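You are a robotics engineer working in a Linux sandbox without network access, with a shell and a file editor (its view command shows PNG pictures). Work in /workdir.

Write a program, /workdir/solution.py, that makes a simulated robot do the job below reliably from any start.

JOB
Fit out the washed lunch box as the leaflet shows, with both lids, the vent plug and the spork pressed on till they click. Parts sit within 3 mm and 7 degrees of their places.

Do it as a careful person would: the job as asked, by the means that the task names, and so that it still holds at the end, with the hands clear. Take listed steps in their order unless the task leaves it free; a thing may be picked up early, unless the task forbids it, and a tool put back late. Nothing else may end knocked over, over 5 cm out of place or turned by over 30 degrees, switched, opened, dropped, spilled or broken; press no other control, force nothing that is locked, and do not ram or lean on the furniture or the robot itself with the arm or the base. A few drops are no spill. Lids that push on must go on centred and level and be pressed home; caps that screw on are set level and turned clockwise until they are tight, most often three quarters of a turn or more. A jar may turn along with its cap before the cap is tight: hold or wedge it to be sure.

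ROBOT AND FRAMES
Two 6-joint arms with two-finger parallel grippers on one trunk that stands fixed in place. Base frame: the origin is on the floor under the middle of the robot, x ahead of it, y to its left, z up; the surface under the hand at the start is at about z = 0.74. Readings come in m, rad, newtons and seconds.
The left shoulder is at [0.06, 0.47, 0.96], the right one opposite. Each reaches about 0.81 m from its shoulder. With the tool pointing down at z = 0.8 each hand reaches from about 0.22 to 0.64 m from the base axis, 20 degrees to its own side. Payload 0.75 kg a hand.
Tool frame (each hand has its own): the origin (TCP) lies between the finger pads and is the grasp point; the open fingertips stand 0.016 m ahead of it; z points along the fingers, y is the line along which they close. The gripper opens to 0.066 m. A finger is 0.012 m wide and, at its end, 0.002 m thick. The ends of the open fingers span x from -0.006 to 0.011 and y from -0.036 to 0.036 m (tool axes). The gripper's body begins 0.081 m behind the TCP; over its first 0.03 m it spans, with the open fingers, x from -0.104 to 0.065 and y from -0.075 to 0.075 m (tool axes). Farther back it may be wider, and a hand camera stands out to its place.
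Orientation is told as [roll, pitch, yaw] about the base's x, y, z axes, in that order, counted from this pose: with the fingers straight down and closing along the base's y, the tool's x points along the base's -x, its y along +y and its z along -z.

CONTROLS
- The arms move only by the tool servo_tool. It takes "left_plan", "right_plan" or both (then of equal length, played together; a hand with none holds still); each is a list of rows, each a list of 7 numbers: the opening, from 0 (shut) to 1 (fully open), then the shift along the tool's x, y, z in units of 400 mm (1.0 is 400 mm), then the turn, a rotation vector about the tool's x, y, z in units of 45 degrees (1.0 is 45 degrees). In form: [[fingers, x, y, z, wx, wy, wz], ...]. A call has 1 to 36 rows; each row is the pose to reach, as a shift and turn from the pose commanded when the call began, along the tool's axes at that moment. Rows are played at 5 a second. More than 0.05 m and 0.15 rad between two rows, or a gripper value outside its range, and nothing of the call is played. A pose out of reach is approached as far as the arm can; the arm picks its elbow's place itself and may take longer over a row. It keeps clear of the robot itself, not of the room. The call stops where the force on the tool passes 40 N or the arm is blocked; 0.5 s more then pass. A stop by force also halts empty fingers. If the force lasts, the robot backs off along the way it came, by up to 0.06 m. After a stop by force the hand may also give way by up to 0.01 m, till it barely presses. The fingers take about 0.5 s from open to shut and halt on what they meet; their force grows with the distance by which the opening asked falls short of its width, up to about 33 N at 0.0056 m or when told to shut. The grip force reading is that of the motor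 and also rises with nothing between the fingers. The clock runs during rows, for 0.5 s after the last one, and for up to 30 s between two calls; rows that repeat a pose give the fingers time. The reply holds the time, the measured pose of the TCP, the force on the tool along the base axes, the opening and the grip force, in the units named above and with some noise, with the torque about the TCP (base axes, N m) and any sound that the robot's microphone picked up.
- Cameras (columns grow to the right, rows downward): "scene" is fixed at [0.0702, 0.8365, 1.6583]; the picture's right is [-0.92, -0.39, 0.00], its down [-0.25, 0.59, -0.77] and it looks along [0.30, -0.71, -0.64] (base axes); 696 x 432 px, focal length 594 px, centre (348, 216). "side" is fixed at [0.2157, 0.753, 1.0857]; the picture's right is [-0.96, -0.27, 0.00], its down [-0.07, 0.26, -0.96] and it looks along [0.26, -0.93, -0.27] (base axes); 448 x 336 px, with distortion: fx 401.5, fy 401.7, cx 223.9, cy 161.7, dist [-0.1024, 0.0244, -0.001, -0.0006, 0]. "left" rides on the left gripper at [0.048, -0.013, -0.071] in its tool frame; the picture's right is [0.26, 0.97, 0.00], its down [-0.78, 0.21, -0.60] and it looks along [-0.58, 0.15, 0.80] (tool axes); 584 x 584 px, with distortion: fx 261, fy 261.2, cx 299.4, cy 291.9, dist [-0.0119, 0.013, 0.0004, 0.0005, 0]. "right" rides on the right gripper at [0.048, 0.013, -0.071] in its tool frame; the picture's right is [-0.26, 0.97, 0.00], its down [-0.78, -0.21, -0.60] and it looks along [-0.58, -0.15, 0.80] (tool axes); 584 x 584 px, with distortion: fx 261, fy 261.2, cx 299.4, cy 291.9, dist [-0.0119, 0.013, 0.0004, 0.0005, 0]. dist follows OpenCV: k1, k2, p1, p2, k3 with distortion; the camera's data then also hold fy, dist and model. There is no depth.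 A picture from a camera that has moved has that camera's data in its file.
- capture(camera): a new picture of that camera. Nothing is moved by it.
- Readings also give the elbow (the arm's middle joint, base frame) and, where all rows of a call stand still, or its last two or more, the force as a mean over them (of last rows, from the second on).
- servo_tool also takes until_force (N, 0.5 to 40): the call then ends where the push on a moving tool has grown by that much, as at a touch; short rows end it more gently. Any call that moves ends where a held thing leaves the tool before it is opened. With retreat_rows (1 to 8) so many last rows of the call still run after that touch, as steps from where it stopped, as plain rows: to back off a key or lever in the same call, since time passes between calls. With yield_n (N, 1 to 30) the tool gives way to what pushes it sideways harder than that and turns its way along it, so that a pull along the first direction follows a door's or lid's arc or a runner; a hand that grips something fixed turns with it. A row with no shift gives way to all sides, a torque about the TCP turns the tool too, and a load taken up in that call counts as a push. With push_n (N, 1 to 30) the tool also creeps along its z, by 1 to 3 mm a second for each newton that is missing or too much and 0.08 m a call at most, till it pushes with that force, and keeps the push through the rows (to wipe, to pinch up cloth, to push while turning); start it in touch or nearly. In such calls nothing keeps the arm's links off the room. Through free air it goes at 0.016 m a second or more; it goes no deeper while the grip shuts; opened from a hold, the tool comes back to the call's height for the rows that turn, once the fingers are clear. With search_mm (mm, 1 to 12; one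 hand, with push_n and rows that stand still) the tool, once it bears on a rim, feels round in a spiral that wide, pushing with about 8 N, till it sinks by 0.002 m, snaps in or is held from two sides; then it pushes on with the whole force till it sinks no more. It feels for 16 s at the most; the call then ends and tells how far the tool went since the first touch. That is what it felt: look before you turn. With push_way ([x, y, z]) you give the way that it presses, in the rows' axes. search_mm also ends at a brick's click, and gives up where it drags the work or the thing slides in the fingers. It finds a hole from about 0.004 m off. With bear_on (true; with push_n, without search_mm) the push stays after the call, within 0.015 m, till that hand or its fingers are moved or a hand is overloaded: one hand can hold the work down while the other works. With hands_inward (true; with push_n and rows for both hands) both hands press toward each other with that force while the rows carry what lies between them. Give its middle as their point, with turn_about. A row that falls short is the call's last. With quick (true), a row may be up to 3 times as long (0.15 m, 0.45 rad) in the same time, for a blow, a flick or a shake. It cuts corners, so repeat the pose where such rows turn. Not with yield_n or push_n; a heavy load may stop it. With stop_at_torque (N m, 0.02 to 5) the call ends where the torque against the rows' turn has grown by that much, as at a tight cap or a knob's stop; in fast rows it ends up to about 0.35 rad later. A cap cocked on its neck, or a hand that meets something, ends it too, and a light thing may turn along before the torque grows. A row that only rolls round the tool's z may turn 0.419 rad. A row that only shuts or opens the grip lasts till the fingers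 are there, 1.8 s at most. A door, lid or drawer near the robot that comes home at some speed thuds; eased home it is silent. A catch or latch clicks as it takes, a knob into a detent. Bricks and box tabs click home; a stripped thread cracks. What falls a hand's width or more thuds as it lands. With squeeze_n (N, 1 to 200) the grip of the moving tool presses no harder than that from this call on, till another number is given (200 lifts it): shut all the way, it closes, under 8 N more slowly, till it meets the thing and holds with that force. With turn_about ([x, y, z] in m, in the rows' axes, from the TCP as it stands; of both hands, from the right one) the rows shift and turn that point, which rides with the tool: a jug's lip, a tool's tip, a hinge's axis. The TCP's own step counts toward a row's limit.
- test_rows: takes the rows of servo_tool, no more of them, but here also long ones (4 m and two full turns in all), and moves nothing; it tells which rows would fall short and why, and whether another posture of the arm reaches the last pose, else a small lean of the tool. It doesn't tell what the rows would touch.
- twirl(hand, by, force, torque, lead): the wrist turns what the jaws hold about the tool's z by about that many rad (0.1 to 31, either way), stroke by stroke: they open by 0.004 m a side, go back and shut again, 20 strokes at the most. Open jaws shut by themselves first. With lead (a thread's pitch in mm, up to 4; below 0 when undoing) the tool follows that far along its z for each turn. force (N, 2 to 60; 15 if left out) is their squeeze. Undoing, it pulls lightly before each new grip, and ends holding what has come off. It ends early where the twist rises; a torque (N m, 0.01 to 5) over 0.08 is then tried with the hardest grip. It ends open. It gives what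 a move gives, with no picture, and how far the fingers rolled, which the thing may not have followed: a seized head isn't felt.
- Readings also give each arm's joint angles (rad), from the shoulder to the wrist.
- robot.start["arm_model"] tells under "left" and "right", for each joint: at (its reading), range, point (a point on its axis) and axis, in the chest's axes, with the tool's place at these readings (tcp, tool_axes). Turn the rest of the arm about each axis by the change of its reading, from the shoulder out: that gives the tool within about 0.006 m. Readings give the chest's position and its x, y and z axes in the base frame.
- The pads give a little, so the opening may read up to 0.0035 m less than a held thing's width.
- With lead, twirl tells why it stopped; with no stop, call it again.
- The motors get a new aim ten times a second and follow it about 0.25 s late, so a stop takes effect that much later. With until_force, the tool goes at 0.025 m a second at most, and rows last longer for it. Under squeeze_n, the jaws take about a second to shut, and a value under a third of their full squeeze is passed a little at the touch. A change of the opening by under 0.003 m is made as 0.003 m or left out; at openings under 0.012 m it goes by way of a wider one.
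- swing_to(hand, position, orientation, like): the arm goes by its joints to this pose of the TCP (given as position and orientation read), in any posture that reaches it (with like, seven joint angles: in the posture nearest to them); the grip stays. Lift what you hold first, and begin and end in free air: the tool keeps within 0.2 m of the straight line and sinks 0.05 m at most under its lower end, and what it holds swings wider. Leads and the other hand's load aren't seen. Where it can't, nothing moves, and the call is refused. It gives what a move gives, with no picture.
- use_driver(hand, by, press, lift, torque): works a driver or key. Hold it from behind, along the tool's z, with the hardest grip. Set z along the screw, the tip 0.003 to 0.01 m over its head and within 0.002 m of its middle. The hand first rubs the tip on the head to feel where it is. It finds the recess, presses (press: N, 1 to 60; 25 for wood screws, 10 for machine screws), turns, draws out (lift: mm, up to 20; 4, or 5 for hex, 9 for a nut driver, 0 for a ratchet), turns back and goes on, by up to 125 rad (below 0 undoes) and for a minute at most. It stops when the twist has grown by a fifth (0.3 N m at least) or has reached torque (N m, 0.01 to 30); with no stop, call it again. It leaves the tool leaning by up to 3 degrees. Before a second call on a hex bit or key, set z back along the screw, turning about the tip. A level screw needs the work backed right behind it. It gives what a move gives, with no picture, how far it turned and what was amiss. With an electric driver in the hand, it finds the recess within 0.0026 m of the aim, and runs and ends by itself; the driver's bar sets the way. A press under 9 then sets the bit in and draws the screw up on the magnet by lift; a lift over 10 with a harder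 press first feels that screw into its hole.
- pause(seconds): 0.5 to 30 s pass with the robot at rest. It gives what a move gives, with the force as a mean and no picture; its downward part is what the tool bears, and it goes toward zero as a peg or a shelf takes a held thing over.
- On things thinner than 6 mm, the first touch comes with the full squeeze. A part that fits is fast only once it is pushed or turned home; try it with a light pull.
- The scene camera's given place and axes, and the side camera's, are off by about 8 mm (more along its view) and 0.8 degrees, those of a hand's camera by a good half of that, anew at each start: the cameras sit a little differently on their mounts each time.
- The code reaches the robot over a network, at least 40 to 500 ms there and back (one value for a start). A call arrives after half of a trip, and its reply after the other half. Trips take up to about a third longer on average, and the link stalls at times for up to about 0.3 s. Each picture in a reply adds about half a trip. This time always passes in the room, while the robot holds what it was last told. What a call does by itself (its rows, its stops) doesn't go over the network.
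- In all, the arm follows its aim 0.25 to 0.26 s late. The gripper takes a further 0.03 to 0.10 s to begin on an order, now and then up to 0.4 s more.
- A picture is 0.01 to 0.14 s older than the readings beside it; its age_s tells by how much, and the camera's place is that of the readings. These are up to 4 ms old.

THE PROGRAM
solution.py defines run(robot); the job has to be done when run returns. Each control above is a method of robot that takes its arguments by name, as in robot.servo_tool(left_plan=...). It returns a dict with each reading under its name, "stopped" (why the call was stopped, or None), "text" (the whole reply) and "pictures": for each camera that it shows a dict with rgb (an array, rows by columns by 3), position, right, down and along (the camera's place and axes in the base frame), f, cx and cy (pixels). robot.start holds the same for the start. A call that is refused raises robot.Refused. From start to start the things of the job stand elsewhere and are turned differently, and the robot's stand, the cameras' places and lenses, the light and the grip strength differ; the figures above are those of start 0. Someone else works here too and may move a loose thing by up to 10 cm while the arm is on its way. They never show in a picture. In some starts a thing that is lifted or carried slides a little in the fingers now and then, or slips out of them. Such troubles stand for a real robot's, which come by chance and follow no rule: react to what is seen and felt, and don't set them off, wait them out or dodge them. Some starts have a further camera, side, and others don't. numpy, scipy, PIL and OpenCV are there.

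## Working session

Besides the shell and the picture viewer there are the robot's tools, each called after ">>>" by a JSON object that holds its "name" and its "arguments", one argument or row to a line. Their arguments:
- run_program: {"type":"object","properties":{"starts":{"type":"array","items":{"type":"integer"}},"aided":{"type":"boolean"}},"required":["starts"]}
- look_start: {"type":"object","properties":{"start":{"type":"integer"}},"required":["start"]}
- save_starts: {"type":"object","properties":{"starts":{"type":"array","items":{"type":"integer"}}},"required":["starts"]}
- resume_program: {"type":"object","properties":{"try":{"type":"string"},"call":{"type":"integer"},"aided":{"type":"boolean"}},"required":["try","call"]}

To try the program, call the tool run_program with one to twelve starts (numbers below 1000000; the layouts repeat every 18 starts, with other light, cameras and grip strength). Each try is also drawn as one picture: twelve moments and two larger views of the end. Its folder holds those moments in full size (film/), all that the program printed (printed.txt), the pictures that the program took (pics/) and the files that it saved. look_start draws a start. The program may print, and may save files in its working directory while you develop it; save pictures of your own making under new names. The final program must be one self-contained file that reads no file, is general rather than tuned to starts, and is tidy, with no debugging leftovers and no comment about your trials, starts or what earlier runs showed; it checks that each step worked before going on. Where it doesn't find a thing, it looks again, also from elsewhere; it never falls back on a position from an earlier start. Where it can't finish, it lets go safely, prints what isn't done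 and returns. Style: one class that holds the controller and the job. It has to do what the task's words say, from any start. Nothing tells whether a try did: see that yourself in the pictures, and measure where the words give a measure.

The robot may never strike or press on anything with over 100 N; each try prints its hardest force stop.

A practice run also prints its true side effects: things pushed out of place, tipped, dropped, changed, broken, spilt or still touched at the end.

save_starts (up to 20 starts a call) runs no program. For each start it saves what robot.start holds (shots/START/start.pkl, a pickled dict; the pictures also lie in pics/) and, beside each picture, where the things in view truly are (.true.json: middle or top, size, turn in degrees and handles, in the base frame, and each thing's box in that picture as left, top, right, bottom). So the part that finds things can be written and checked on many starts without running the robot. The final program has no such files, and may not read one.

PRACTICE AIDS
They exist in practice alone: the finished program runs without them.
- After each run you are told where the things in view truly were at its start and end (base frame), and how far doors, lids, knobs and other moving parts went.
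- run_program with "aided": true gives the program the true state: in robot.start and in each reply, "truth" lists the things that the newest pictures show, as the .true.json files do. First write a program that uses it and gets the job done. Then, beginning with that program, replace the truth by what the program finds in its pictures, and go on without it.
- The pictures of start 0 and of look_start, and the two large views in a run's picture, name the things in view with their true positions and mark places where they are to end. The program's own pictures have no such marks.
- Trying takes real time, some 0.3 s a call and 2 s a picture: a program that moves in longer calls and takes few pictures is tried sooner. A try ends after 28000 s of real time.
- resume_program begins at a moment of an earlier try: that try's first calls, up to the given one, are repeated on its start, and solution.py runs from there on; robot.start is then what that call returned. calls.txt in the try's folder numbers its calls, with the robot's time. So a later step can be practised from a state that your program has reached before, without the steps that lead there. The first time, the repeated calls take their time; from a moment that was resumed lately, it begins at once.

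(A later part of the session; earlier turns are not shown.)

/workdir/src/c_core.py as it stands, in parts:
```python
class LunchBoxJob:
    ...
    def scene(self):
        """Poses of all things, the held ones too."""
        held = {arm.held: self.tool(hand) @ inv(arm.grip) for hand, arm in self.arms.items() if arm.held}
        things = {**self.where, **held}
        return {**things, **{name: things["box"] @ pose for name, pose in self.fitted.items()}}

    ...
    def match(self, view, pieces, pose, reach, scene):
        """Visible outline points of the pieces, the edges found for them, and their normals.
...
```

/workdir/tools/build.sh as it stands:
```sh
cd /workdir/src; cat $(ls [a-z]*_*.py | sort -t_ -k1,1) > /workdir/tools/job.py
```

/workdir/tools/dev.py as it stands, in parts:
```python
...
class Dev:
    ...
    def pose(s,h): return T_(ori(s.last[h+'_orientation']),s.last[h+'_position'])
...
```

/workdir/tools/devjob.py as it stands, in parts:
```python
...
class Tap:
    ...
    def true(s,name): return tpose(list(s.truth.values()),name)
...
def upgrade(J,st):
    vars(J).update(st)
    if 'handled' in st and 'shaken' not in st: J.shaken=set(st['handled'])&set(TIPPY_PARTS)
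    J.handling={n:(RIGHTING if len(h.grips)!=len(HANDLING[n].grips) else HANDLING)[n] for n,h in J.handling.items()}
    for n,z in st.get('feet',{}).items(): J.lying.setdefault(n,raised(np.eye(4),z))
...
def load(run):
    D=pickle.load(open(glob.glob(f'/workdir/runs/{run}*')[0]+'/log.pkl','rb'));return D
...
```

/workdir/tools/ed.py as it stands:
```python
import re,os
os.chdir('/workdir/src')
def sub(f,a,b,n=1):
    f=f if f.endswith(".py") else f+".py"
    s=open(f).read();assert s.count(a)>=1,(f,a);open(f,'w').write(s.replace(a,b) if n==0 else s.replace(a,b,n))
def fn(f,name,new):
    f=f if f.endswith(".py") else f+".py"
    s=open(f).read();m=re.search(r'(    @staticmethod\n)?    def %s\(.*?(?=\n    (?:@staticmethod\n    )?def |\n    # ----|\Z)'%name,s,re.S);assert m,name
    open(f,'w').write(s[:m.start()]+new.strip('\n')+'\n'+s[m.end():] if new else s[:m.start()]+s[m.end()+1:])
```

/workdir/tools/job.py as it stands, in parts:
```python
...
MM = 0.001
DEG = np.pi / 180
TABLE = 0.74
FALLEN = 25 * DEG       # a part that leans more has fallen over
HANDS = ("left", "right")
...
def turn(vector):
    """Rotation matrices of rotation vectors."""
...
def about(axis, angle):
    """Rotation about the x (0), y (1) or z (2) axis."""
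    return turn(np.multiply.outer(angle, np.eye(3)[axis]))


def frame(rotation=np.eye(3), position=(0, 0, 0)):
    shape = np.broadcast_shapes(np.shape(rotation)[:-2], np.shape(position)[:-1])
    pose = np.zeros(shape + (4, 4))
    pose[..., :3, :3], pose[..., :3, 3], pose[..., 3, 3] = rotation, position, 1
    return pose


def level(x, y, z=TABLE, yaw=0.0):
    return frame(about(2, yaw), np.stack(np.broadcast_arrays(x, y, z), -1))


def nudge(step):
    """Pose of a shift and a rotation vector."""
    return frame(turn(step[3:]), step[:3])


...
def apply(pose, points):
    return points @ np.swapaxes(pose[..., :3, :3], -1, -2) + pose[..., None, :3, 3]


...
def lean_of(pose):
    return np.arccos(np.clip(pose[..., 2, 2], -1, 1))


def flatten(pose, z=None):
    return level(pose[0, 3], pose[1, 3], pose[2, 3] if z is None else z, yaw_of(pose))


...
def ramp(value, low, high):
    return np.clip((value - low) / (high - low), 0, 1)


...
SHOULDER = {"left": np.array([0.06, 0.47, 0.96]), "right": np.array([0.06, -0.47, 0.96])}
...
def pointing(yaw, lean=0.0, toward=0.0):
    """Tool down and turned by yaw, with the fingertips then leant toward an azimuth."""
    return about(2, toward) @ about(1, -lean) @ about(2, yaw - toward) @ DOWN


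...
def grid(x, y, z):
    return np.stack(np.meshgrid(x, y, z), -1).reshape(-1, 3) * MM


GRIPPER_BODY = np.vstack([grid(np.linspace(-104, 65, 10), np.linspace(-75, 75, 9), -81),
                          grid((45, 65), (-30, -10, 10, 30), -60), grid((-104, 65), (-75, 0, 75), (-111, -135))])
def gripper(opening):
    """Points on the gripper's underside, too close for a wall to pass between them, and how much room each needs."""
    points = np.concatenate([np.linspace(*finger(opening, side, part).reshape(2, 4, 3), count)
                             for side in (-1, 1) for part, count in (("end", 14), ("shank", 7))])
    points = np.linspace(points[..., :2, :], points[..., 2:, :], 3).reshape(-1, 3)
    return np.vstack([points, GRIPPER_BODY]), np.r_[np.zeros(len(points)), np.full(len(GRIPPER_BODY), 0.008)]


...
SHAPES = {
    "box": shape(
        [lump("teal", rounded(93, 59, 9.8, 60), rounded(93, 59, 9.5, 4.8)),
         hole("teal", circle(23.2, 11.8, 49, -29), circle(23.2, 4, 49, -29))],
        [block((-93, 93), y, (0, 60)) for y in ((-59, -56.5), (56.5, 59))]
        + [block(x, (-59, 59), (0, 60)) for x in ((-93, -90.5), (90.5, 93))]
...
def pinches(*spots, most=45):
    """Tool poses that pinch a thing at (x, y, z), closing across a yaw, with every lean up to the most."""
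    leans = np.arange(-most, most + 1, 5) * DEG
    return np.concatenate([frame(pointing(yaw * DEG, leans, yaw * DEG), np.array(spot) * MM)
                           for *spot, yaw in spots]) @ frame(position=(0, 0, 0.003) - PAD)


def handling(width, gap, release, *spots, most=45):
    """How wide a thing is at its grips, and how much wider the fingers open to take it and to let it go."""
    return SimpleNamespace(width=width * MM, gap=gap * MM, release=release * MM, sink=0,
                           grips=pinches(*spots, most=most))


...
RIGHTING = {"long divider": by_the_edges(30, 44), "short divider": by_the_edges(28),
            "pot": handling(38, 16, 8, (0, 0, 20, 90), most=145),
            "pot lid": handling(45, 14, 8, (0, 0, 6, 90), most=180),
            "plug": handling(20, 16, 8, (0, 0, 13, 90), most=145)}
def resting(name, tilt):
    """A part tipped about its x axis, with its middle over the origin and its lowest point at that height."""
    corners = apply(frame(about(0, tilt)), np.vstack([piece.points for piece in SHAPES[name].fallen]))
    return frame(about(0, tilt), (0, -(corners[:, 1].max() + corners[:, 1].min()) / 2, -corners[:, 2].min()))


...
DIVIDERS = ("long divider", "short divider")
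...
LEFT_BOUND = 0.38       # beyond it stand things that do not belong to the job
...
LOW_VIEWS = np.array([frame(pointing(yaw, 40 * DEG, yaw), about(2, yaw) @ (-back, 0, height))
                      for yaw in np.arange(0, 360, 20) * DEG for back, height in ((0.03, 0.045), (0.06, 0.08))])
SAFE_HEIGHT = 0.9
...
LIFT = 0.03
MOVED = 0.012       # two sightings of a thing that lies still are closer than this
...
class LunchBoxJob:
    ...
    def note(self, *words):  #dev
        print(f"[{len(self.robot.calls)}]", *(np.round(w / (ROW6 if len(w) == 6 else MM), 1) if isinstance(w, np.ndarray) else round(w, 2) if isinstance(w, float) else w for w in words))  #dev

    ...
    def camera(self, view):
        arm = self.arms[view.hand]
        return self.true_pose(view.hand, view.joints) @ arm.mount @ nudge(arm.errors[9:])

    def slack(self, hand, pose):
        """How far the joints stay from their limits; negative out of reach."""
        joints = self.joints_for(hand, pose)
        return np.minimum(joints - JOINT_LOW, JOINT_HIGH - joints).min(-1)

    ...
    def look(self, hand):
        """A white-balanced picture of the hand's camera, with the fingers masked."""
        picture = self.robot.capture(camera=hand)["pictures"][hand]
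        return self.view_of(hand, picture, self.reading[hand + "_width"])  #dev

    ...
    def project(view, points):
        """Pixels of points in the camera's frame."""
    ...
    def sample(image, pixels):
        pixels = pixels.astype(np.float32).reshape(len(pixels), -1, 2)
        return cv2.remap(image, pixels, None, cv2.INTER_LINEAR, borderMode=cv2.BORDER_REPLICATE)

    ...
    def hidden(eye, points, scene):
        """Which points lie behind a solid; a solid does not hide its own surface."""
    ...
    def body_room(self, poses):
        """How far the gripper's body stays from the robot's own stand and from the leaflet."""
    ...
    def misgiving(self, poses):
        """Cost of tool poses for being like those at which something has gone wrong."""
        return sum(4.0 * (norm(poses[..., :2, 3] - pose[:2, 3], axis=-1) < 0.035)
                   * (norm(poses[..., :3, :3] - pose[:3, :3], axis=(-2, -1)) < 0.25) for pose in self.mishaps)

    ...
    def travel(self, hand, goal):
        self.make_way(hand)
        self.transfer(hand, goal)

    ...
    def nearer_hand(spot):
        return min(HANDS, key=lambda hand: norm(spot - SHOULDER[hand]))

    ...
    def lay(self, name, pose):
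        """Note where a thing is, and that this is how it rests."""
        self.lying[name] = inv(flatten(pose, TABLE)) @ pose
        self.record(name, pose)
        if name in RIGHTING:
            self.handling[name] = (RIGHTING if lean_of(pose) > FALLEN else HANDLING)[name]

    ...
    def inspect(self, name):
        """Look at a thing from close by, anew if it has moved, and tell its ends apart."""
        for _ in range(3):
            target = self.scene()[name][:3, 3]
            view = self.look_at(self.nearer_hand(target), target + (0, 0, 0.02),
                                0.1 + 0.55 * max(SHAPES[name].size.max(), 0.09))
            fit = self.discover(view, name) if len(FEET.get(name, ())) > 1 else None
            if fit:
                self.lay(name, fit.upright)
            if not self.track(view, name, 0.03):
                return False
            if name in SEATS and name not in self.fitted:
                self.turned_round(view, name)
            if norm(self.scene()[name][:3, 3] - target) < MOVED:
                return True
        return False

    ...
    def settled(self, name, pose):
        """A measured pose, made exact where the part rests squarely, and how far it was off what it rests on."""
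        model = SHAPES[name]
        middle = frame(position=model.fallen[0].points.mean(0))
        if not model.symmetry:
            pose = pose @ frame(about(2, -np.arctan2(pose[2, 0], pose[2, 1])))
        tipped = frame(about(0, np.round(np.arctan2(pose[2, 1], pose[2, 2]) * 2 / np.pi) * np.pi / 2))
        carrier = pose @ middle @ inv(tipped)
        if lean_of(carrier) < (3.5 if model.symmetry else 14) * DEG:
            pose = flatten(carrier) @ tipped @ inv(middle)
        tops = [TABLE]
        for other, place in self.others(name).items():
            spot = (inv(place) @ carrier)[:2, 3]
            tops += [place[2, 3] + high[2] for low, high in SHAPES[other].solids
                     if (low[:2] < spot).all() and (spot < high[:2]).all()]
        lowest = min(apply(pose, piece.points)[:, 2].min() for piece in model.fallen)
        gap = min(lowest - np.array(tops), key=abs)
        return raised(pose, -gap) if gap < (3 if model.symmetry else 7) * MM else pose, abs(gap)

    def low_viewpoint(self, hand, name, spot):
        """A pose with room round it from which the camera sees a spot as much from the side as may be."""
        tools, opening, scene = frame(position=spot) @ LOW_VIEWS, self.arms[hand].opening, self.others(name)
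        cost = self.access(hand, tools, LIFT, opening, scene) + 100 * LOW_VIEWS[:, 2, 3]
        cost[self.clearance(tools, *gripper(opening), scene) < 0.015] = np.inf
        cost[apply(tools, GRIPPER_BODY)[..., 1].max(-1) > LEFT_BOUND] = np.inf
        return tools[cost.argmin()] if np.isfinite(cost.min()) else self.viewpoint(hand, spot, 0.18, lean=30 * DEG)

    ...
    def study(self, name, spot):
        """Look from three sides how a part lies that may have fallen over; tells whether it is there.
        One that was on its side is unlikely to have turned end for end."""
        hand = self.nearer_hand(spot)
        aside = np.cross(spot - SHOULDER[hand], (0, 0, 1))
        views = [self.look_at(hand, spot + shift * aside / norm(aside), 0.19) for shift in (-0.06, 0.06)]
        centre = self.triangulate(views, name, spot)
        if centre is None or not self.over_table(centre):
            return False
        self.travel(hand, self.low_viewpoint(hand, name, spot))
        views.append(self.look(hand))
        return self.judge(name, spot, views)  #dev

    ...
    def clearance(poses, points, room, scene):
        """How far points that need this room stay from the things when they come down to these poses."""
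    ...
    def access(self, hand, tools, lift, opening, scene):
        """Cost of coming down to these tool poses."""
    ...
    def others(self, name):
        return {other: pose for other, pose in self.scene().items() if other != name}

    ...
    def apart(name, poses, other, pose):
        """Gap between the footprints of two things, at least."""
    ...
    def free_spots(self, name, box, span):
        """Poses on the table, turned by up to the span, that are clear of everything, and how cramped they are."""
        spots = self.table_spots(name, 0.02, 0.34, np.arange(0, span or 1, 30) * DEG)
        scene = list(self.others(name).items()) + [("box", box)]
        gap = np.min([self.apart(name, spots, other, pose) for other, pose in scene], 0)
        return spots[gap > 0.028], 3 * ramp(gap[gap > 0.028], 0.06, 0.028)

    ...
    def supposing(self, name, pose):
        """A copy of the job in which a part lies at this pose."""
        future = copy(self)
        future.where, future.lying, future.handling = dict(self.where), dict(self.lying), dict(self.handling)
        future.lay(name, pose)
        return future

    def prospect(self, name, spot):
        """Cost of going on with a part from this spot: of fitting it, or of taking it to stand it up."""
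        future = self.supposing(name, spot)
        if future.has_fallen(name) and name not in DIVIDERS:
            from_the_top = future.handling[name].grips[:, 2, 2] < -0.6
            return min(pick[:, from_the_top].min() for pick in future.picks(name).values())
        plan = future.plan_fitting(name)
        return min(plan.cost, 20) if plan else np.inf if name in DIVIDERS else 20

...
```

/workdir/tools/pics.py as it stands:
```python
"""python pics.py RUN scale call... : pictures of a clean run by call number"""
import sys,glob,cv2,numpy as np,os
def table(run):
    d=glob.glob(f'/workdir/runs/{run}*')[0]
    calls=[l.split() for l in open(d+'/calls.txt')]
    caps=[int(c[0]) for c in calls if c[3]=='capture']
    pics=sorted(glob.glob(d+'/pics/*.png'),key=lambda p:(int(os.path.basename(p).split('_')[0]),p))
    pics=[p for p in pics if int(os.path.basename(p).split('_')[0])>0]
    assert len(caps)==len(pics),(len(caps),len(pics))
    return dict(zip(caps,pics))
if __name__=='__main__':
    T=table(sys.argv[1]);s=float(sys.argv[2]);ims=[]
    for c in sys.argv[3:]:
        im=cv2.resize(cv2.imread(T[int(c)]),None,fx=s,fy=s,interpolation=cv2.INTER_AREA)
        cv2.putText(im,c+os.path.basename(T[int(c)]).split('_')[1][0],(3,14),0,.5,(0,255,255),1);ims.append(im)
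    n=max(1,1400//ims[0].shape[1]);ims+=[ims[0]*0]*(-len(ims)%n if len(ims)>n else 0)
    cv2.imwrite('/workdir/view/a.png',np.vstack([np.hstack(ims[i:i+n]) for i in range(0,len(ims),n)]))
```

```bash
cd /workdir; cp tools/stub.py solution.py; cat tools/stub_res.py tools/stub_fix.py; sed -n 1,60p tools/off.py | cut -c1-220; grep -n "def study" -A62 src/d_survey.py | grep "#dev"
```

```text
import sys; sys.path.insert(0,'/workdir/tools')
from devjob import *
def run(robot): full(robot,find_mark(robot,'077','078','079','08','09','10'))
import sys; sys.path.insert(0,'/workdir/tools')
from devjob import *
def body(J,T):
    n=T.marks[max(T.marks)]['label'].split('dropped ')[-1]
    if hasattr(J,'shaken'): J.shaken.add(n)
    if SEATS[n].host=='lid': J.beacon=lambda:'lid' if any(a.held for a in J.arms.values()) or n in J.fitted else 'box'
    for a in range(3):
        try:
            J.let_go()
            if n in('plug','pot lid'):
                J.locate(n);print('NOW',tinfo(T,n),lean_of(J.where[n])/DEG)
                for _ in range(4):
                    if not J.has_fallen(n): break
                    J.put_aside(n,J.where['box']);print('NOW',tinfo(T,n),lean_of(J.where[n])/DEG)
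            else:
                J.locate(n);print('NOW',tinfo(T,n),lean_of(J.where[n])/DEG);J.fit_part(n);J.stage(n)
            break
        except RuntimeError as e: print('Setback:',n,e);print('NOW',tinfo(T,n));J.mishaps+=[a.goal for a in J.arms.values()];mark(J,T,'dropped '+n)
def run(robot): full(robot,find_mark(robot,'055','069','07','08'),body)
import sys,pickle,glob,time,importlib
sys.path.insert(0,'/workdir/tools')
from job import *
from mont import mont
np.set_printoptions(precision=2,suppress=True,linewidth=200)
TN={'box':'lunch box','pot':'dressing pot','pot lid':'dressing pot lid','lid':'lunch box lid','plug':'vent plug','rack':'peg rack','rest':'spork rest'}
def tpose(truth,name):
    t=next((t for t in truth if t['name']==TN.get(name,name)),None)
    return None if t is None else level(*t['centre'][:2],t['foot_top_z'][0],t['yaw']*DEG)
def old(run):
    D=pickle.load(open(glob.glob(f'/workdir/runs/{run}*')[0]+'/log.pkl','rb'))
    return LunchBoxJob(SimpleNamespace(start=D['start'])),D['log']
def oldview(J,e): return J.view_of(e['cam'],e['pic'],e['read'][e['cam']+'_width'])
def pic(J,v,things=(),fits=(),sc=1.5,crop=None,gain=None,fingers=False):
    g=gain or min(2.2,200/np.percentile(v.image,97))
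    im=cv2.resize(np.clip(v.image[...,::-1]*g,0,255).astype(np.uint8),None,fx=sc,fy=sc,interpolation=cv2.INTER_CUBIC)
    def dot(p,c,r=.8):
        if np.isfinite(p).all(): cv2.circle(im,tuple(int(x) for x in ((p+.5)*sc-.5)*16),int(16*r),c,-1,cv2.LINE_AA,4)
    for n,pose in things:
        for pc in (SHAPES[n].pieces if isinstance(n,str) else n):
            for p in J.outline(v,pc.points,inv(J.camera(v))@pose)[1][::2]: dot(p,(255,0,255),.6)
    for f in fits:
        for p,a in zip(f.edges,f.agrees): dot(p,(0,255,0) if a else (0,0,255),.6)
    if fingers: cv2.drawContours(im,cv2.findContours(cv2.resize(v.fingers,None,fx=sc,fy=sc),0,1)[0],-1,(0,255,255),1)
    if crop: im=im[max(0,int(crop[1]*sc)):int(crop[3]*sc),max(0,int(crop[0]*sc)):int(crop[2]*sc)]
    return im
def ss(s): return np.r_[s[:3]/MM,s[3:]/DEG]
def calib_old(run,h,idx,truthcal=True):
    J,L=old(run);J.calibrate_camera([oldview(J,L[i]) for i in idx][:3])
    for rep in range(2):
        J.sightings=[]
        for i in idx:
            v=oldview(J,L[i]);f=J.search(v,'box',tpose(L[i]['truth'],'box'),.04,spread=LOOSE);J.note_box(v,f);J.calibrate()
    return J,L
def ortho(J,views,poses,o,u,w,ur,wr,res=6,gain=1.5,grid=10):
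    a=np.arange(ur[0],ur[1],1/res)+.5/res;b=np.arange(wr[1],wr[0],-1/res)-.5/res
    X=(np.array(o,float)+a[None,:,None]*np.array(u,float)+b[:,None,None]*np.array(w,float))/1000;st=[]
    for v,P in zip(views,poses):
        uv=J.project(v,apply(inv(J.camera(v))@P,X));im=J.sample(v.image,uv)[...,::-1].copy()
        im[~((uv>0).all(-1)&(uv<583).all(-1)&(J.sample(v.fingers,uv)==0))]=np.nan;st.append(im)
    import warnings;warnings.simplefilter('ignore')
    im=np.clip(np.nan_to_num(np.nanmedian(st,0))*gain,0,255).astype(np.uint8);ov=im.copy()
    for x in range(int(np.ceil(ur[0]/grid))*grid,int(ur[1])+1,grid):
        c=int((x-ur[0])*res);cv2.line(ov,(c,0),(c,im.shape[0]),(0,255,255),1)
        for m in (im,ov):cv2.putText(m,str(x),(c+2,12),0,.42,(255,255,255),1)
    for y in range(int(np.ceil(wr[0]/grid))*grid,int(wr[1])+1,grid):
        c=int((wr[1]-y)*res);cv2.line(ov,(0,c),(im.shape[1],c),(0,255,255),1)
        for m in (im,ov):cv2.putText(m,str(y),(2,c-2),0,.42,(255,255,255),1)
    return cv2.addWeighted(im,.72,ov,.28,0)
279-        return self.judge(name, spot, views)  #dev
281-    def judge(self, name, spot, views):  #dev
304-        self.verdicts = [(round(m), round(lean_of(p) / DEG), round(lean_of(r) / DEG), round(g / MM), [round(f.support, 2) for f in each]) for m, p, r, each, g in sorted(zip(merits, poses, rests, last, gaps), key=lambda e: -e[0])]  #dev
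305-        self.note("study", name, centre, self.verdicts[:4])  #dev
```

>>> {"name": "run_program", "arguments": {
  "starts": [124,129],
  "aided": true
}}

```text
start 124: the program ran to its end; ended at 729 s after 526 calls; force stops 0; side effects: none; picture: runs/084_start124/film.png
truly, at the start (base frame, m): lunch box middle [0.534, -0.067, 0.77], turned 154.0 degrees; dressing pot middle [0.407, 0.131, 0.76], turned 169.0 degrees; long divider middle [0.576, 0.122, 0.774], turned -92.0 degrees; short divider middle [0.535, 0.124, 0.774], turned -92.0 degrees; ice pack middle [0.497, 0.307, 0.751], turned 86.0 degrees; dressing pot lid middle [0.365, 0.016, 0.746], turned -19.0 degrees; lunch box lid middle [0.628, -0.362, 0.757], turned -172.0 degrees; vent plug middle [0.561, -0.209, 0.75], turned -180.0 degrees; spork middle [0.337, -0.176, 0.757], turned -104.0 degrees; spork rest middle [0.338, -0.171, 0.746], turned -104.0 degrees; peg rack middle [0.557, 0.123, 0.755], turned -92.0 degrees
truly, at the end (base frame, m): lunch box middle [0.369, -0.009, 0.77], turned -164.0 degrees; dressing pot middle [0.314, 0.006, 0.764], turned 148.0 degrees; long divider middle [0.358, -0.011, 0.768], turned -74.0 degrees; short divider middle [0.32, -0.022, 0.768], turned 16.0 degrees; ice pack middle [0.409, 0.002, 0.755], turned 15.0 degrees; dressing pot lid middle [0.314, 0.006, 0.782], turned -28.0 degrees; lunch box lid middle [0.369, -0.009, 0.811], turned -165.0 degrees; vent plug middle [0.378, -0.043, 0.814], turned -141.0 degrees; spork middle [0.359, 0.026, 0.81], turned -165.0 degrees; juice jug middle [0.37, 0.556, 0.774], turned -90.0 degrees; dust cover middle [0.545, 0.575, 0.778], turned -90.0 degrees; spork rest middle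 [0.338, -0.171, 0.746], turned -104.0 degrees
The lunch box is fitted out.

start 129: the program ran to its end; ended at 901 s after 590 calls; force stops 0; side effects: none; picture: runs/084_start129/film.png
truly, at the start (base frame, m): lunch box middle [0.454, -0.036, 0.77], turned -108.0 degrees; dressing pot middle [0.373, 0.369, 0.76], turned -39.0 degrees; long divider middle [0.552, 0.197, 0.774], turned -103.0 degrees; short divider middle [0.512, 0.206, 0.774], turned -103.0 degrees; ice pack middle [0.33, 0.14, 0.751], turned 114.0 degrees; dressing pot lid middle [0.605, 0.077, 0.746], turned -67.0 degrees; lunch box lid middle [0.557, -0.306, 0.757], turned -60.0 degrees; vent plug middle [0.621, -0.026, 0.75], turned 4.0 degrees; spork middle [0.319, -0.212, 0.757], turned -106.0 degrees; spork rest middle [0.32, -0.207, 0.746], turned -106.0 degrees; peg rack middle [0.533, 0.201, 0.755], turned -103.0 degrees
truly, at the end (base frame, m): lunch box middle [0.371, 0.019, 0.77], turned 30.0 degrees; dressing pot middle [0.428, 0.019, 0.764], turned -60.0 degrees; long divider middle [0.381, 0.025, 0.768], turned 120.0 degrees; short divider middle [0.414, 0.044, 0.768], turned 31.0 degrees; ice pack middle [0.334, -0.002, 0.755], turned 30.0 degrees; dressing pot lid middle [0.428, 0.019, 0.782], turned -100.0 degrees; lunch box lid middle [0.371, 0.019, 0.811], turned 30.0 degrees; vent plug middle [0.352, 0.05, 0.814], turned 41.0 degrees; spork middle [0.389, -0.012, 0.81], turned 30.0 degrees; juice jug middle [0.37, 0.556, 0.774], turned -90.0 degrees; dust cover middle [0.545, 0.575, 0.778], turned -90.0 degrees; spork rest middle [0.32, -0.207, 0.746], turned -106.0 degrees; peg rack middle [0.533, 0.202, 0.755], turned -103.0 degrees
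Setback: the pot lid does not lie as expected
Setback: the lid slipped out of the fingers
The lunch box is fitted out.
```

```bash
cd /workdir/runs; grep -h "^FELL" */full.txt | sed 's/np.float64//g' | python -c "
import sys,re,collections
D=collections.defaultdict(list)
for l in sys.stdin:
    m=re.match(r'FELL (.*?) \{.*tilt.: ([\d.]+)',l)
    if m: D[m[1]].append(round(float(m[2])))
for k,v in D.items(): print(k,sorted(v))
"; grep -l "spork slipped" */printed.txt; grep -n "def viewpoint" -A14 ../src/d_survey.py | head -5; grep -n "viewpoint(" ../src/*.py | cut -c1-170
```

```text
long divider [0, 0, 52, 61, 90, 90, 90, 90, 90, 90, 90, 90]
short divider [0, 0, 0, 0, 0, 0, 90, 90, 90, 90, 105, 106]
pot [0, 0, 0, 0, 0, 0, 0, 90, 90, 90, 90]
pot lid [0, 0, 0, 0, 0, 0, 0, 0, 0, 0, 0, 0, 0, 180, 180]
spork [0, 0, 0, 0, 0, 7, 7, 9, 9, 9, 24, 88, 180, 180, 180]
ice pack [0, 0, 0, 0, 0]
plug [57, 90, 90, 180, 180]
076_start64/printed.txt
65:    def viewpoint(self, hand, target, distance, roll=0.0, lean=0.0):
66-        """A pose from which the camera has the target above the fingers in its picture."""
67-        toward = np.arctan2(*(target - SHOULDER[hand])[1::-1])
68-        rolls, leans = np.mgrid[-150:151:15, -10:61:5].reshape(2, -1) * DEG
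69-        poses = (frame(pointing(toward + rolls, leans, toward), target)
../src/d_survey.py:65:    def viewpoint(self, hand, target, distance, roll=0.0, lean=0.0):
../src/d_survey.py:90:        self.travel(hand, self.viewpoint(hand, np.asarray(target), distance, **options))
../src/d_survey.py:246:    def low_viewpoint(self, hand, name, spot):
../src/d_survey.py:252:        return tools[cost.argmin()] if np.isfinite(cost.min()) else self.viewpoint(hand, spot, 0.18, lean=30 * DEG)
../src/d_survey.py:277:        self.travel(hand, self.low_viewpoint(hand, name, spot))
```

```bash
cd /workdir; sed -n 268,335p src/d_survey.py | grep -n "#dev"; grep -n "ice pack" src/*.py | cut -c1-200; python - <<'E'
import json,glob
t=json.load(open(sorted(glob.glob('/workdir/shots/*/pics/*scene.true.json')+glob.glob('/workdir/shots/*/*scene.true.json'))[0]))
for x in (t if isinstance(t,list) else t.get('things',t)):
    if x['name'] in('ice pack','spork'): print(x)
E
```

```text
12:        return self.judge(name, spot, views)  #dev
14:    def judge(self, name, spot, views):  #dev
37:        self.verdicts = [(round(m), round(lean_of(p) / DEG), round(lean_of(r) / DEG), round(g / MM), [round(f.support, 2) for f in each]) for m, p, r, each, g in sorted(zip(merits, poses, rests, last, gaps), key=lambda e: -e[0])]  #dev
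38:        self.note("study", name, centre, self.verdicts[:4])  #dev
src/b2_const.py:2:BULKY_PARTS = ("ice pack", "lid")       # over their places they hide the box, so it is first looked at from aside
src/b_shapes.py:25:    "ice pack": shape([lump("blue", pillow(21, 47, 4, 0, 22))], [block((-21, 21), (-47, 47), (0, 22))], 180),
src/b_shapes.py:86:    "ice pack": handling(42, 14, 5, (0, 0, 12, 90)),
src/b_shapes.py:124:    "ice pack": seat("box", -43, 0, 4, 0, (66, 18), 4),
src/b_shapes.py:133:SMALL_PARTS = ("pot", "pot lid", "ice pack", "plug")
{'name': 'ice pack', 'centre': [0.449, 0.242, 0.751], 'size': [0.042, 0.094, 0.022], 'yaw': -24.0, 'tilt': 0, 'foot_top_z': [0.74, 0.762], 'box': [258, 344, 310, 389]}
{'name': 'spork', 'centre': [0.313, -0.211, 0.757], 'size': [0.14, 0.032, 0.011], 'yaw': -102.0, 'tilt': 0, 'foot_top_z': [0.752, 0.763], 'box': [408, 219, 435, 254]}
```

```bash
cd /workdir/tools; cat > e142.py <<'E'
from ed import *
# --- views past the box
fn('d_survey','viewpoint','''
    def viewpoints(self, hand, target, distance, roll=0.0, lean=0.0, past_box=False):
        """Poses from which the camera has the target above the fingers in its picture, and their costs.
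        They lean from the shoulder's side; to see past the box they may also sway across that."""
        toward = np.arctan2(*(target - SHOULDER[hand])[1::-1])
        sway = 27 if past_box else 0
        rolls, leans, sways = np.mgrid[-150:151:15, -10:61:5, -sway:sway + 1:9].reshape(3, -1) * DEG
        poses = (frame(turn(np.outer(sways, about(2, toward)[:, 0])) @ pointing(toward + rolls, leans, toward), target)
                 @ frame(position=(0.14 * distance - 0.048, 0, 0.071 - distance)))
        cost = abs(leans - lean) + 0.4 * abs(rolls - roll) + 0.5 * abs(sways)
        cost += 30 * np.maximum(0, SAFE_HEIGHT - 0.04 - poses[:, 2, 3]) + self.misgiving(poses)
        cost += 10 * (self.slack(hand, poses) < 0.02) + 10 * (self.body_room(poses) < 0.02)
        return poses, cost + (3 * self.screening(hand, poses, target) if past_box else 0)

    def eyes(self, hand, tools):
        return (tools @ self.arms[hand].mount)[..., :3, 3]

    def screening(self, hand, tools, spot):
        """Share of a small thing at this spot that the box hides from the camera at these tool poses."""
        return np.mean([self.hidden(corner, self.eyes(hand, tools), {"box": self.where["box"]})
                        for corner in spot + grid((-8, 8), (-8, 8), -6)], 0)

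    def seeing_hand(self, spot):
        """The nearer hand, unless the other sees a spot much better."""
        return min(HANDS, key=lambda hand: self.viewpoints(hand, spot, 0.2, past_box=True)[1].min()
                   + 0.7 * (hand != self.nearer_hand(spot)))
''')
fn('d_survey','look_at','''
    def look_from(self, hand, pose):
        self.travel(hand, pose)
        return self.look(hand)

    def look_at(self, hand, target, distance, **options):
        poses, cost = self.viewpoints(hand, np.asarray(target), distance, **options)
        return self.look_from(hand, poses[cost.argmin()])
''')
sub('d_survey','''            target = self.scene()[name][:3, 3]
            view = self.look_at(self.nearer_hand(target), target + (0, 0, 0.02),
                                0.1 + 0.55 * max(SHAPES[name].size.max(), 0.09))
''','''            spot = self.scene()[name][:3, 3]
            target, distance = spot + (0, 0, 0.02), 0.1 + 0.55 * max(SHAPES[name].size.max(), 0.09)
            view = self.look_at(self.seeing_hand(target), target, distance, past_box=True)
''')
sub('d_survey','if norm(self.scene()[name][:3, 3] - target) < MOVED:','if norm(self.scene()[name][:3, 3] - spot) < MOVED:')
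fn('d_survey','low_viewpoint','''
    def look_twice(self, hand, spot):
        """Pictures of a spot from two directions that are well apart."""
        poses, cost = self.viewpoints(hand, spot, 0.2, past_box=True)
        poses, cost = poses[np.argsort(cost)[:600]], np.sort(cost)[:600]
        eyes = self.eyes(hand, poses)
        pairs = cost[:, None] + cost + 4 * ramp(cdist(eyes, eyes), 0.115, 0)
        return [self.look_from(hand, poses[index]) for index in divmod(pairs.argmin(), len(poses))]

    def look_low(self, hand, name, spot):
        """A picture of a spot from as much from the side as there is room for."""
        tools, opening, scene = frame(position=spot) @ LOW_VIEWS, self.arms[hand].opening, self.others(name)
        cost = self.access(hand, tools, LIFT, opening, scene) + 100 * LOW_VIEWS[:, 2, 3]
        cost[self.clearance(tools, *gripper(opening), scene) < 0.015] = np.inf
        cost[(apply(tools, GRIPPER_BODY)[..., 1].max(-1) > LEFT_BOUND) | (self.screening(hand, tools, spot) > 0.3)] = np.inf
        if np.isinf(cost.min()):
            return self.look_at(hand, spot, 0.18, lean=30 * DEG, past_box=True)
        return self.look_from(hand, tools[cost.argmin()])
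''')
sub('d_survey','''        hand = self.nearer_hand(spot)
        aside = np.cross(spot - SHOULDER[hand], (0, 0, 1))
        views = [self.look_at(hand, spot + shift * aside / norm(aside), 0.19) for shift in (-0.06, 0.06)]
''','''        hand = self.seeing_hand(spot)
        views = self.look_twice(hand, spot)
''')
sub('d_survey','''        self.travel(hand, self.low_viewpoint(hand, name, spot))
        views.append(self.look(hand))
''','''        views.append(self.look_low(hand, name, centre))
''')
E
python e142.py; sh build.sh; grep -n "def study" -A48 job.py | cut -c1-150 | grep -v "#dev"; grep -n "viewpoint(" *.py | grep -v "^job_\|^final\|^e[0-9]" | cut -c1-100 | head
```

```text
1212:    def study(self, name, spot):
1213-        """Look from three sides how a part lies that may have fallen over; tells whether it is there.
1214-        One that was on its side is unlikely to have turned end for end."""
1215-        hand = self.seeing_hand(spot)
1216-        views = self.look_twice(hand, spot)
1217-        centre = self.triangulate(views, name, spot)
1218-        if centre is None or not self.over_table(centre):
1219-            return False
1220-        views.append(self.look_low(hand, name, centre))
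1222-
1224-        centre = self.triangulate(views, name, spot)
1225-        if SHAPES[name].fallen[0].colour == "bright":       # only its upper side is lit
1226-            centre[2] -= 0.3 * SHAPES[name].size[0]
1227-        middle = frame(position=SHAPES[name].fallen[0].points.mean(0))
1228-        tilts = np.arange(0, 360 if SHAPES[name].symmetry == 360 else 181, 30) * DEG
1229-        guesses = frame(about(2, np.arange(0, 360, 15) * DEG) @ about(0, tilts)[:, None], centre) @ inv(middle)
1230-        scores = sum(np.array([[self.slide_over(view, name, guess, 0.006)[0] for guess in row] for row in guesses])
1231-                     for view in views)
1232-        axis = self.scene()[name][:2, 2]
1233-        poses, fits = guesses[np.arange(len(tilts)), (scores + 0.03 * guesses[..., :2, 2] @ axis).argmax(1)], []
1234-        for angle, reaches in ((10, (8, 4, 2.5)), (4, (4, 2.5)), (1.5, (3, 2.5))):
1235-            spread = np.r_[2 * MM, 2 * MM, 0.04 * SHAPES[name].size.max(), np.full(3, angle * DEG)]
1236-            for view in views:
1237-                poses = [self.slide_over(view, name, pose, 0.005)[1] for pose in poses]
1238-                fits.append([self.fit(view, name, pose, spread, pivot=flatten(pose @ middle), reaches=reaches)
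1239-                             for pose in poses])
1240-                poses = [fit.pose for fit in fits[-1]]
1241-        last = np.array(fits[-len(views):]).T
1242-        rests, gaps = zip(*(self.settled(name, pose) for pose in poses))
1243-        merits = [sum(fit.merit for fit in each) * (1 - 15 * min(gap, 0.01)) * (1 - 0.3 * (rest[:2, 2] @ axis < -0.7))
1244-                  for each, gap, rest in zip(last, gaps, rests)]
1245-        best = np.argmax(merits)
1246-        self.verdicts = [(round(m), round(lean_of(p) / DEG), round(lean_of(r) / DEG), round(g / MM), [round(f.support, 2) for f in each]) for m, 
1248-        if sum(self.credible(name, fit) for fit in last[best]) < 2:
1249-            return False
1250-        self.lay(name, rests[best])
1251-        return self.has_fallen(name) or self.inspect(name)
1252-
1253-    def locate(self, name):
1254-        """Make sure where a thing is; search for it if it is not where it was last seen. A part that
1255-        may have fallen over is studied, unless it is the pot and plainly stands."""
1256-        last = self.scene().get(name)
1257-        wary = last is not None and name in RIGHTING and name in self.shaken
1258-        plain, studied = not wary or name == "pot" and not self.has_fallen(name), []
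1259-        if last is not None and plain and self.inspect(name):
1260-            return
stub_views.py:10:    J.travel(hand,J.low_viewpoint(hand,n,spot));J.look(hand)
t14.py:10:    pose=J.viewpoint(h,np.array([*t,TABLE]),d,roll*DEG,lean*DEG);v=V[h];v.joints=J.joints_
```

```bash
cd /workdir/tools; grep -n "def shape" -B1 -A10 ../src/*.py | cut -c1-160 | head -14; grep -n "RIGHTING\|resting(" ../src/*.py | cut -c1-190; python - <<'E'
import cv2,numpy as np
from pics import table
T=table('083_start124')
a=cv2.imread(T[405])[60:300,220:420];b=cv2.imread(T[425])[0:240,384:584];c=cv2.imread(T[439])[40:280,384:584];d=cv2.imread(T[431])[0:240,220:420]
im=np.hstack([a,b,c,d]);s=cv2.cvtColor(cv2.GaussianBlur(im,(0,0),.7),cv2.COLOR_BGR2HSV)[...,1]
cv2.imwrite('/workdir/view/a.png',cv2.resize(np.vstack([im,cv2.cvtColor(s,cv2.COLOR_GRAY2BGR)]),None,fx=1.5,fy=1.5))
E
```

```text
../src/a_head.py-220-
../src/a_head.py:221:def shape(pieces, solids, symmetry, glass=(), fallen=None):
../src/a_head.py-222-    """Solids are blocks that hide and obstruct, glass only obstructs; symmetry is the least turn
../src/a_head.py-223-    that changes nothing. A thing may show other pieces when it has fallen over."""
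../src/a_head.py-224-    bounds = np.array([(solid.min(0), solid.max(0)) for solid in (*solids, *glass)])
../src/a_head.py-225-    turns = frame(about(2, np.arange(0, 360, symmetry or 15) * DEG))
../src/a_head.py-226-    return SimpleNamespace(pieces=pieces, fallen=fallen or pieces, solids=bounds, opaque=bounds[:len(solids)],
../src/a_head.py-227-                           symmetry=symmetry, turns=turns, size=bounds[:, 1].max(0) - bounds[:, 0].min(0))
../src/a_head.py-228-
../src/b_shapes.py:92:RIGHTING = {"long divider": by_the_edges(30, 44), "short divider": by_the_edges(28),
../src/b_shapes.py:98:def resting(name, tilt):
../src/d_survey.py:195:        if name in RIGHTING:
../src/d_survey.py:196:            self.handling[name] = (RIGHTING if lean_of(pose) > FALLEN else HANDLING)[name]
../src/d_survey.py:199:        return self.handling[name] is RIGHTING.get(name)
../src/d_survey.py:343:        wary = last is not None and name in RIGHTING and name in self.shaken
../src/e_plan.py:249:            spots = np.concatenate([spots @ resting(name, tilt * DEG) for tilt in tilts])
../src/f_hand.py:145:            self.handling[name] = RIGHTING[name]
../src/f_hand.py:152:        self.draw_back(plan.hand, RIGHTING[name].width + RIGHTING[name].release)
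```

View /workdir/view/a.png

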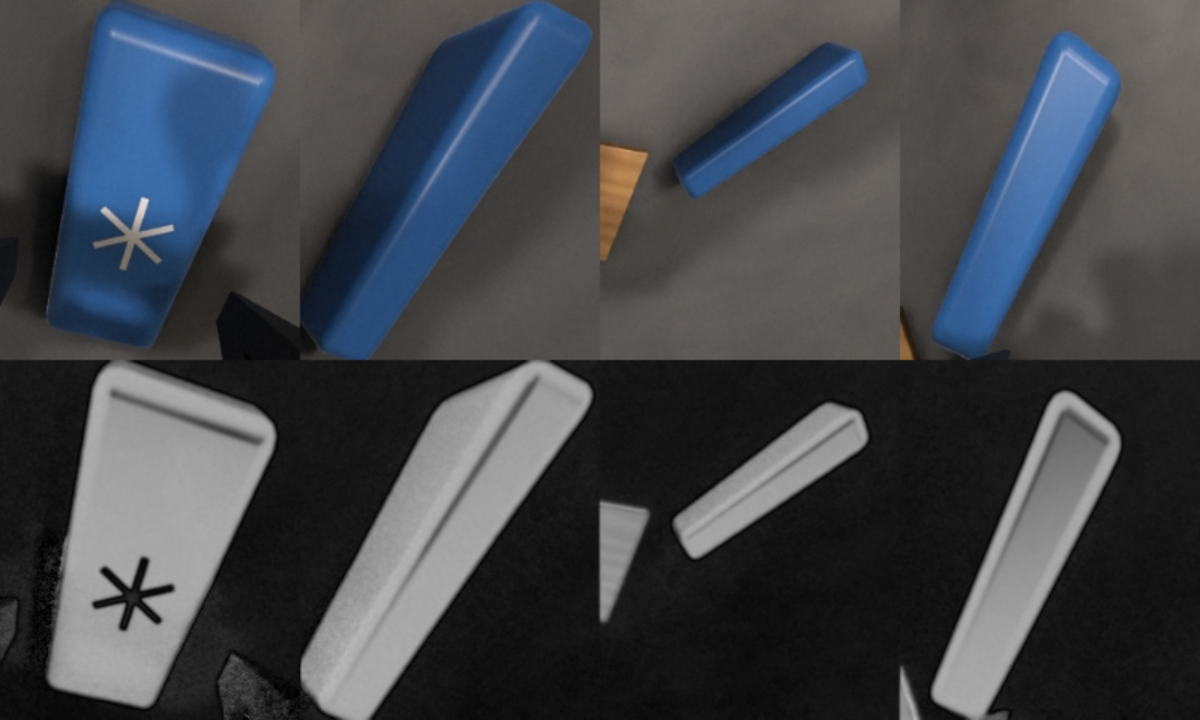

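```bash
cd /workdir/tools; sed -n 58,104p ../src/b_shapes.py; sed -n 243,262p ../src/e_plan.py | head -8; grep -n "def settled" -A22 ../src/d_survey.py | grep dev
```

```text
    leans = np.arange(-most, most + 1, 5) * DEG
    return np.concatenate([frame(pointing(yaw * DEG, leans, yaw * DEG), np.array(spot) * MM)
                           for *spot, yaw in spots]) @ frame(position=(0, 0, 0.003) - PAD)


def handling(width, gap, release, *spots, most=45):
    """How wide a thing is at its grips, and how much wider the fingers open to take it and to let it go."""
    return SimpleNamespace(width=width * MM, gap=gap * MM, release=release * MM, sink=0,
                           grips=pinches(*spots, most=most))


def by_the_edges(*places):
    """Grips across the height of a divider that lies on either face, at these places along it.
    The fingers sink on till they touch what it lies on."""
    how = handling(36, 12, 8, (0, 0, 3, 0), (0, 0, 3, 180), most=35)
    how.sink = 6 * MM
    how.grips = np.concatenate([frame(about(0, face * DEG), np.array((side * x, 0, 18)) * MM) @ how.grips
                                for x in places for side in (-1, 1) for face in (-90, 90)])
    return how


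HANDLING = {
    "box": handling(2.5, 16, 9, *((x, y, 44, yaw) for x in (-40, -16, 34) for y in (-57.8, 57.8) for yaw in (0, 180)),
                    *((x, y, 44, yaw) for x, y in ((-91.8, 0), (91.8, 26)) for yaw in (-90, 90))),
    "pot": handling(38, 16, 8, (0, 0, 26, 0)),
    "pot lid": handling(45, 14, 8, (0, 0, 5.5, 0)),
    "long divider": handling(9, 16, 8, (0, -3, 27, 0), (0, -3, 27, 180)),
    "short divider": handling(3, 16, 9, (0, 0, 35, 0)),
    "ice pack": handling(42, 14, 5, (0, 0, 12, 90)),
    "lid": handling(14, 16, 10, (0, 0, 18, 0), (0, 0, 18, 180)),
    "plug": handling(20, 16, 8, (0, 0, 14, 0)),
    "spork": handling(13, 14, 8, (-14, 0, 6.5, 0), (-14, 0, 6.5, 180)),
}
# for the parts that can fall over
RIGHTING = {"long divider": by_the_edges(30, 44), "short divider": by_the_edges(28),
            "pot": handling(38, 16, 8, (0, 0, 20, 90), most=145),
            "pot lid": handling(45, 14, 8, (0, 0, 6, 90), most=180),
            "plug": handling(20, 16, 8, (0, 0, 13, 90), most=145)}


def resting(name, tilt):
    """A part tipped about its x axis, with its middle over the origin and its lowest point at that height."""
    corners = apply(frame(about(0, tilt)), np.vstack([piece.points for piece in SHAPES[name].fallen]))
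    return frame(about(0, tilt), (0, -(corners[:, 1].max() + corners[:, 1].min()) / 2, -corners[:, 2].min()))


def seat(host, x, y, z, yaw, stops, within, skew=0, drop=0, clicks=False):

    def righting_place(self, name, box):
        """A free spot on which a fallen part can be stood up, or else be laid handily for going on."""
        picks = self.picks(name)
        for tilts in ((90, -90),) if name in DIVIDERS else ((0,), (90,)):
            spots, cost = self.free_spots(name, box, 360 if tilts[0] else SHAPES[name].symmetry)
            spots = np.concatenate([spots @ resting(name, tilt * DEG) for tilt in tilts])
            cost = np.tile(cost, len(tilts)) + 10 * np.maximum(0.34 - spots[:, 0, 3], 0)
```

```bash
cd /workdir/tools; cat > e143.py <<'E'
from ed import *
sub('a_head','''def nudge(step):''','''def tipped(axis, *degrees):
    """Poses that are turned by these angles about the x (0) or y (1) axis."""
    return frame(about(axis, np.array(degrees) * DEG))


def nudge(step):''')
sub('b_shapes','''    """How wide a thing is at its grips, and how much wider the fingers open to take it and to let it go."""
    return SimpleNamespace(width=width * MM, gap=gap * MM, release=release * MM, sink=0,
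                           grips=pinches(*spots, most=most))''','''    """How wide a thing is at its grips, and how much wider the fingers open to take it and to let it go.
    Rests are the tilts at which it is set down after a fall, the most wanted first."""
    return SimpleNamespace(width=width * MM, gap=gap * MM, release=release * MM, sink=0,
                           grips=pinches(*spots, most=most), rests=[tipped(0, 0), tipped(0, 90)])''')
sub('b_shapes','''    how.sink = 6 * MM
''','''    how.sink, how.rests = 6 * MM, [tipped(0, 90, -90)]
''')
sub('b_shapes','''HANDLING = {
''','''def by_the_faces():
    """Grips across the thickness of the ice pack when it lies on a long side. It is set down leaning,
    and sinks onto its underside."""
    how = handling(22, 16, 28, (0, 0, 0, 90))
    how.grips, how.rests = frame(about(1, -90 * DEG), (-11 * MM, 0, 11 * MM)) @ how.grips, [tipped(1, 52)]
    return how


HANDLING = {
''')
sub('b_shapes','''            "plug": handling(20, 16, 8, (0, 0, 13, 90), most=145)}
''','''            "ice pack": handling(42, 14, 8, (0, 0, 11, 90), most=180),
            "plug": handling(20, 16, 8, (0, 0, 13, 90), most=145)}
ON_ITS_SIDE = by_the_faces()
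SQUARE_TILTS = np.concatenate([tipped(0, 0, 90, 180, 270), tipped(1, 90, 270)])
# the tilts that are tried for them in the pictures
TILTS = {**dict.fromkeys(RIGHTING, tipped(0, *range(0, 181, 30))), "long divider": tipped(0, *range(0, 360, 30)),
         "ice pack": np.concatenate([tipped(0, 0, 30, 60, 90), tipped(1, 30, 60, 90)])}
''')
sub('b_shapes','''    """A part tipped about its x axis, with its middle over the origin and its lowest point at that height."""
    corners = apply(frame(about(0, tilt)), np.vstack([piece.points for piece in SHAPES[name].fallen]))
    return frame(about(0, tilt), (0, -(corners[:, 1].max() + corners[:, 1].min()) / 2, -corners[:, 2].min()))''',
'''    """A tilted part with its middle over the origin and its lowest point at that height."""
    corners = apply(tilt, np.vstack([piece.points for piece in SHAPES[name].fallen]))
    low, high = corners.min(0), corners.max(0)
    return frame(position=-np.r_[(low + high)[:2] / 2, low[2]]) @ tilt''')
sub('e_plan','''        for tilts in ((90, -90),) if name in DIVIDERS else ((0,), (90,)):
            spots, cost = self.free_spots(name, box, 360 if tilts[0] else SHAPES[name].symmetry)
            spots = np.concatenate([spots @ resting(name, tilt * DEG) for tilt in tilts])''','''        for tilts in self.handling[name].rests:
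            spots, cost = self.free_spots(name, box, 360 if lean_of(tilts[0]) else SHAPES[name].symmetry)
            spots = np.concatenate([spots @ resting(name, tilt) for tilt in tilts])''')
sub('e_plan','''        future = self.supposing(name, spot)
''','''        future = self.supposing(name, flatten(spot, TABLE) if self.handling[name] is ON_ITS_SIDE else spot)
''')
sub('d_survey','''        if name in RIGHTING:
            self.handling[name] = (RIGHTING if lean_of(pose) > FALLEN else HANDLING)[name]
''','''        if name == "ice pack" and abs(pose[2, 0]) > 0.7:
            self.handling[name] = ON_ITS_SIDE
        elif name in RIGHTING:
            self.handling[name] = (RIGHTING if lean_of(pose) > FALLEN else HANDLING)[name]
''')
sub('d_survey','return self.handling[name] is RIGHTING.get(name)','return self.handling[name] is not HANDLING[name]')
sub('d_survey','''        tipped = frame(about(0, np.round(np.arctan2(pose[2, 1], pose[2, 2]) * 2 / np.pi) * np.pi / 2))
        carrier = pose @ middle @ inv(tipped)
''','''        tilt = SQUARE_TILTS[lean_of(pose @ inv(SQUARE_TILTS)).argmin()]
        carrier = pose @ middle @ inv(tilt)
''')
sub('d_survey','pose = flatten(carrier) @ tipped @ inv(middle)','pose = flatten(carrier) @ tilt @ inv(middle)')
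sub('d_survey','''        tilts = np.arange(0, 360 if SHAPES[name].symmetry == 360 else 181, 30) * DEG
        guesses = frame(about(2, np.arange(0, 360, 15) * DEG) @ about(0, tilts)[:, None], centre) @ inv(middle)
''','''        guesses = level(*centre, np.arange(0, 360, 15) * DEG) @ TILTS[name][:, None] @ inv(middle)
''')
sub('d_survey','guesses[np.arange(len(tilts)),','guesses[np.arange(len(guesses)),')
sub('d_survey','''        self.lay(name, rests[best])
''','''        faces = rests[best], rests[best] @ middle @ tipped(1, 180)[0] @ inv(middle)
        self.lay(name, max(faces, key=lambda pose: self.snowflake(views, pose)) if name == "ice pack" else faces[0])
''')
sub('d_survey','''    def study(self, name, spot):''','''    def snowflake(self, views, pose):
        """Evidence for or against the snowflake, which marks the top of the ice pack, if it lies at this pose."""
        evidence, points = 0, apply(pose, grid(np.arange(-8, 9), np.arange(-8, 9), 22))
        for view in views:
            eye = self.camera(view)[:3, 3]
            pixels = self.project(view, apply(inv(self.camera(view)), points))
            facing = (eye - points.mean(0)) @ pose[:3, 2] / norm(eye - points.mean(0))
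            if not (self.hidden(eye, points, self.others("ice pack")).any() or self.sample(view.fingers, pixels).any()):
                pale, full = np.percentile(self.sample(view.hsv[..., 1].copy(), pixels), (3, 80))
                self.note("flake", facing, pale / full)  #dev
                evidence += max(facing - 0.15, 0) * np.sign(0.75 * full - pale)
        return evidence

    def study(self, name, spot):''')
E
python e143.py; sh build.sh; grep -n "has_fallen(" job.py | cut -c1-140; python - <<'E'
import re
s=open('/workdir/tools/devjob.py').read()
s=s.replace("J.handling={n:(RIGHTING if len(h.grips)!=len(HANDLING[n].grips) else HANDLING)[n] for n,h in J.handling.items()}","J.handling={n:ON_ITS_SIDE if n=='ice pack' and h.width<.03 else (RIGHTING if len(h.grips)!=len(HANDLING[n].grips) else HANDLING)[n] for n,h in J.handling.items()}")
open('/workdir/tools/devjob.py','w').write(s)
E
grep -h MARK ../runs/084_*/full.txt | tr '\n' ' '
```

```text
1135:    def has_fallen(self, name):
1287:        return self.has_fallen(name) or self.inspect(name)
1294:        plain, studied = not wary or name == "pot" and not self.has_fallen(name), []
1418:        if name in DIVIDERS and self.has_fallen(name):
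1547:        if future.has_fallen(name) and name not in DIVIDERS:
1631:        if SHAPES[name].symmetry != 360 or name == "box" or self.has_fallen(name):
2036:        spot, plan = (self.righting_place if self.has_fallen(name) else self.resting_place)(name, box)
2063:            unfit = self.has_fallen(name) and name not in DIVIDERS
2068:            if (handy or self.has_fallen(name)) and self.put_aside(name, self.where["box"]):
2095:            if self.has_fallen(name):
MARK survey 78 MARK arrange 146 MARK pot 188 MARK pot lid 234 MARK long divider 293 MARK short divider 342 MARK ice pack 387 MARK lid 435 MARK plug 478 MARK spork 522 MARK survey 79 MARK arrange 111 MARK pot 157 MARK pot lid 222 MARK long divider 276 MARK short divider 338 MARK ice pack 379 MARK lid 447 MARK plug 540 MARK spork 586 
```

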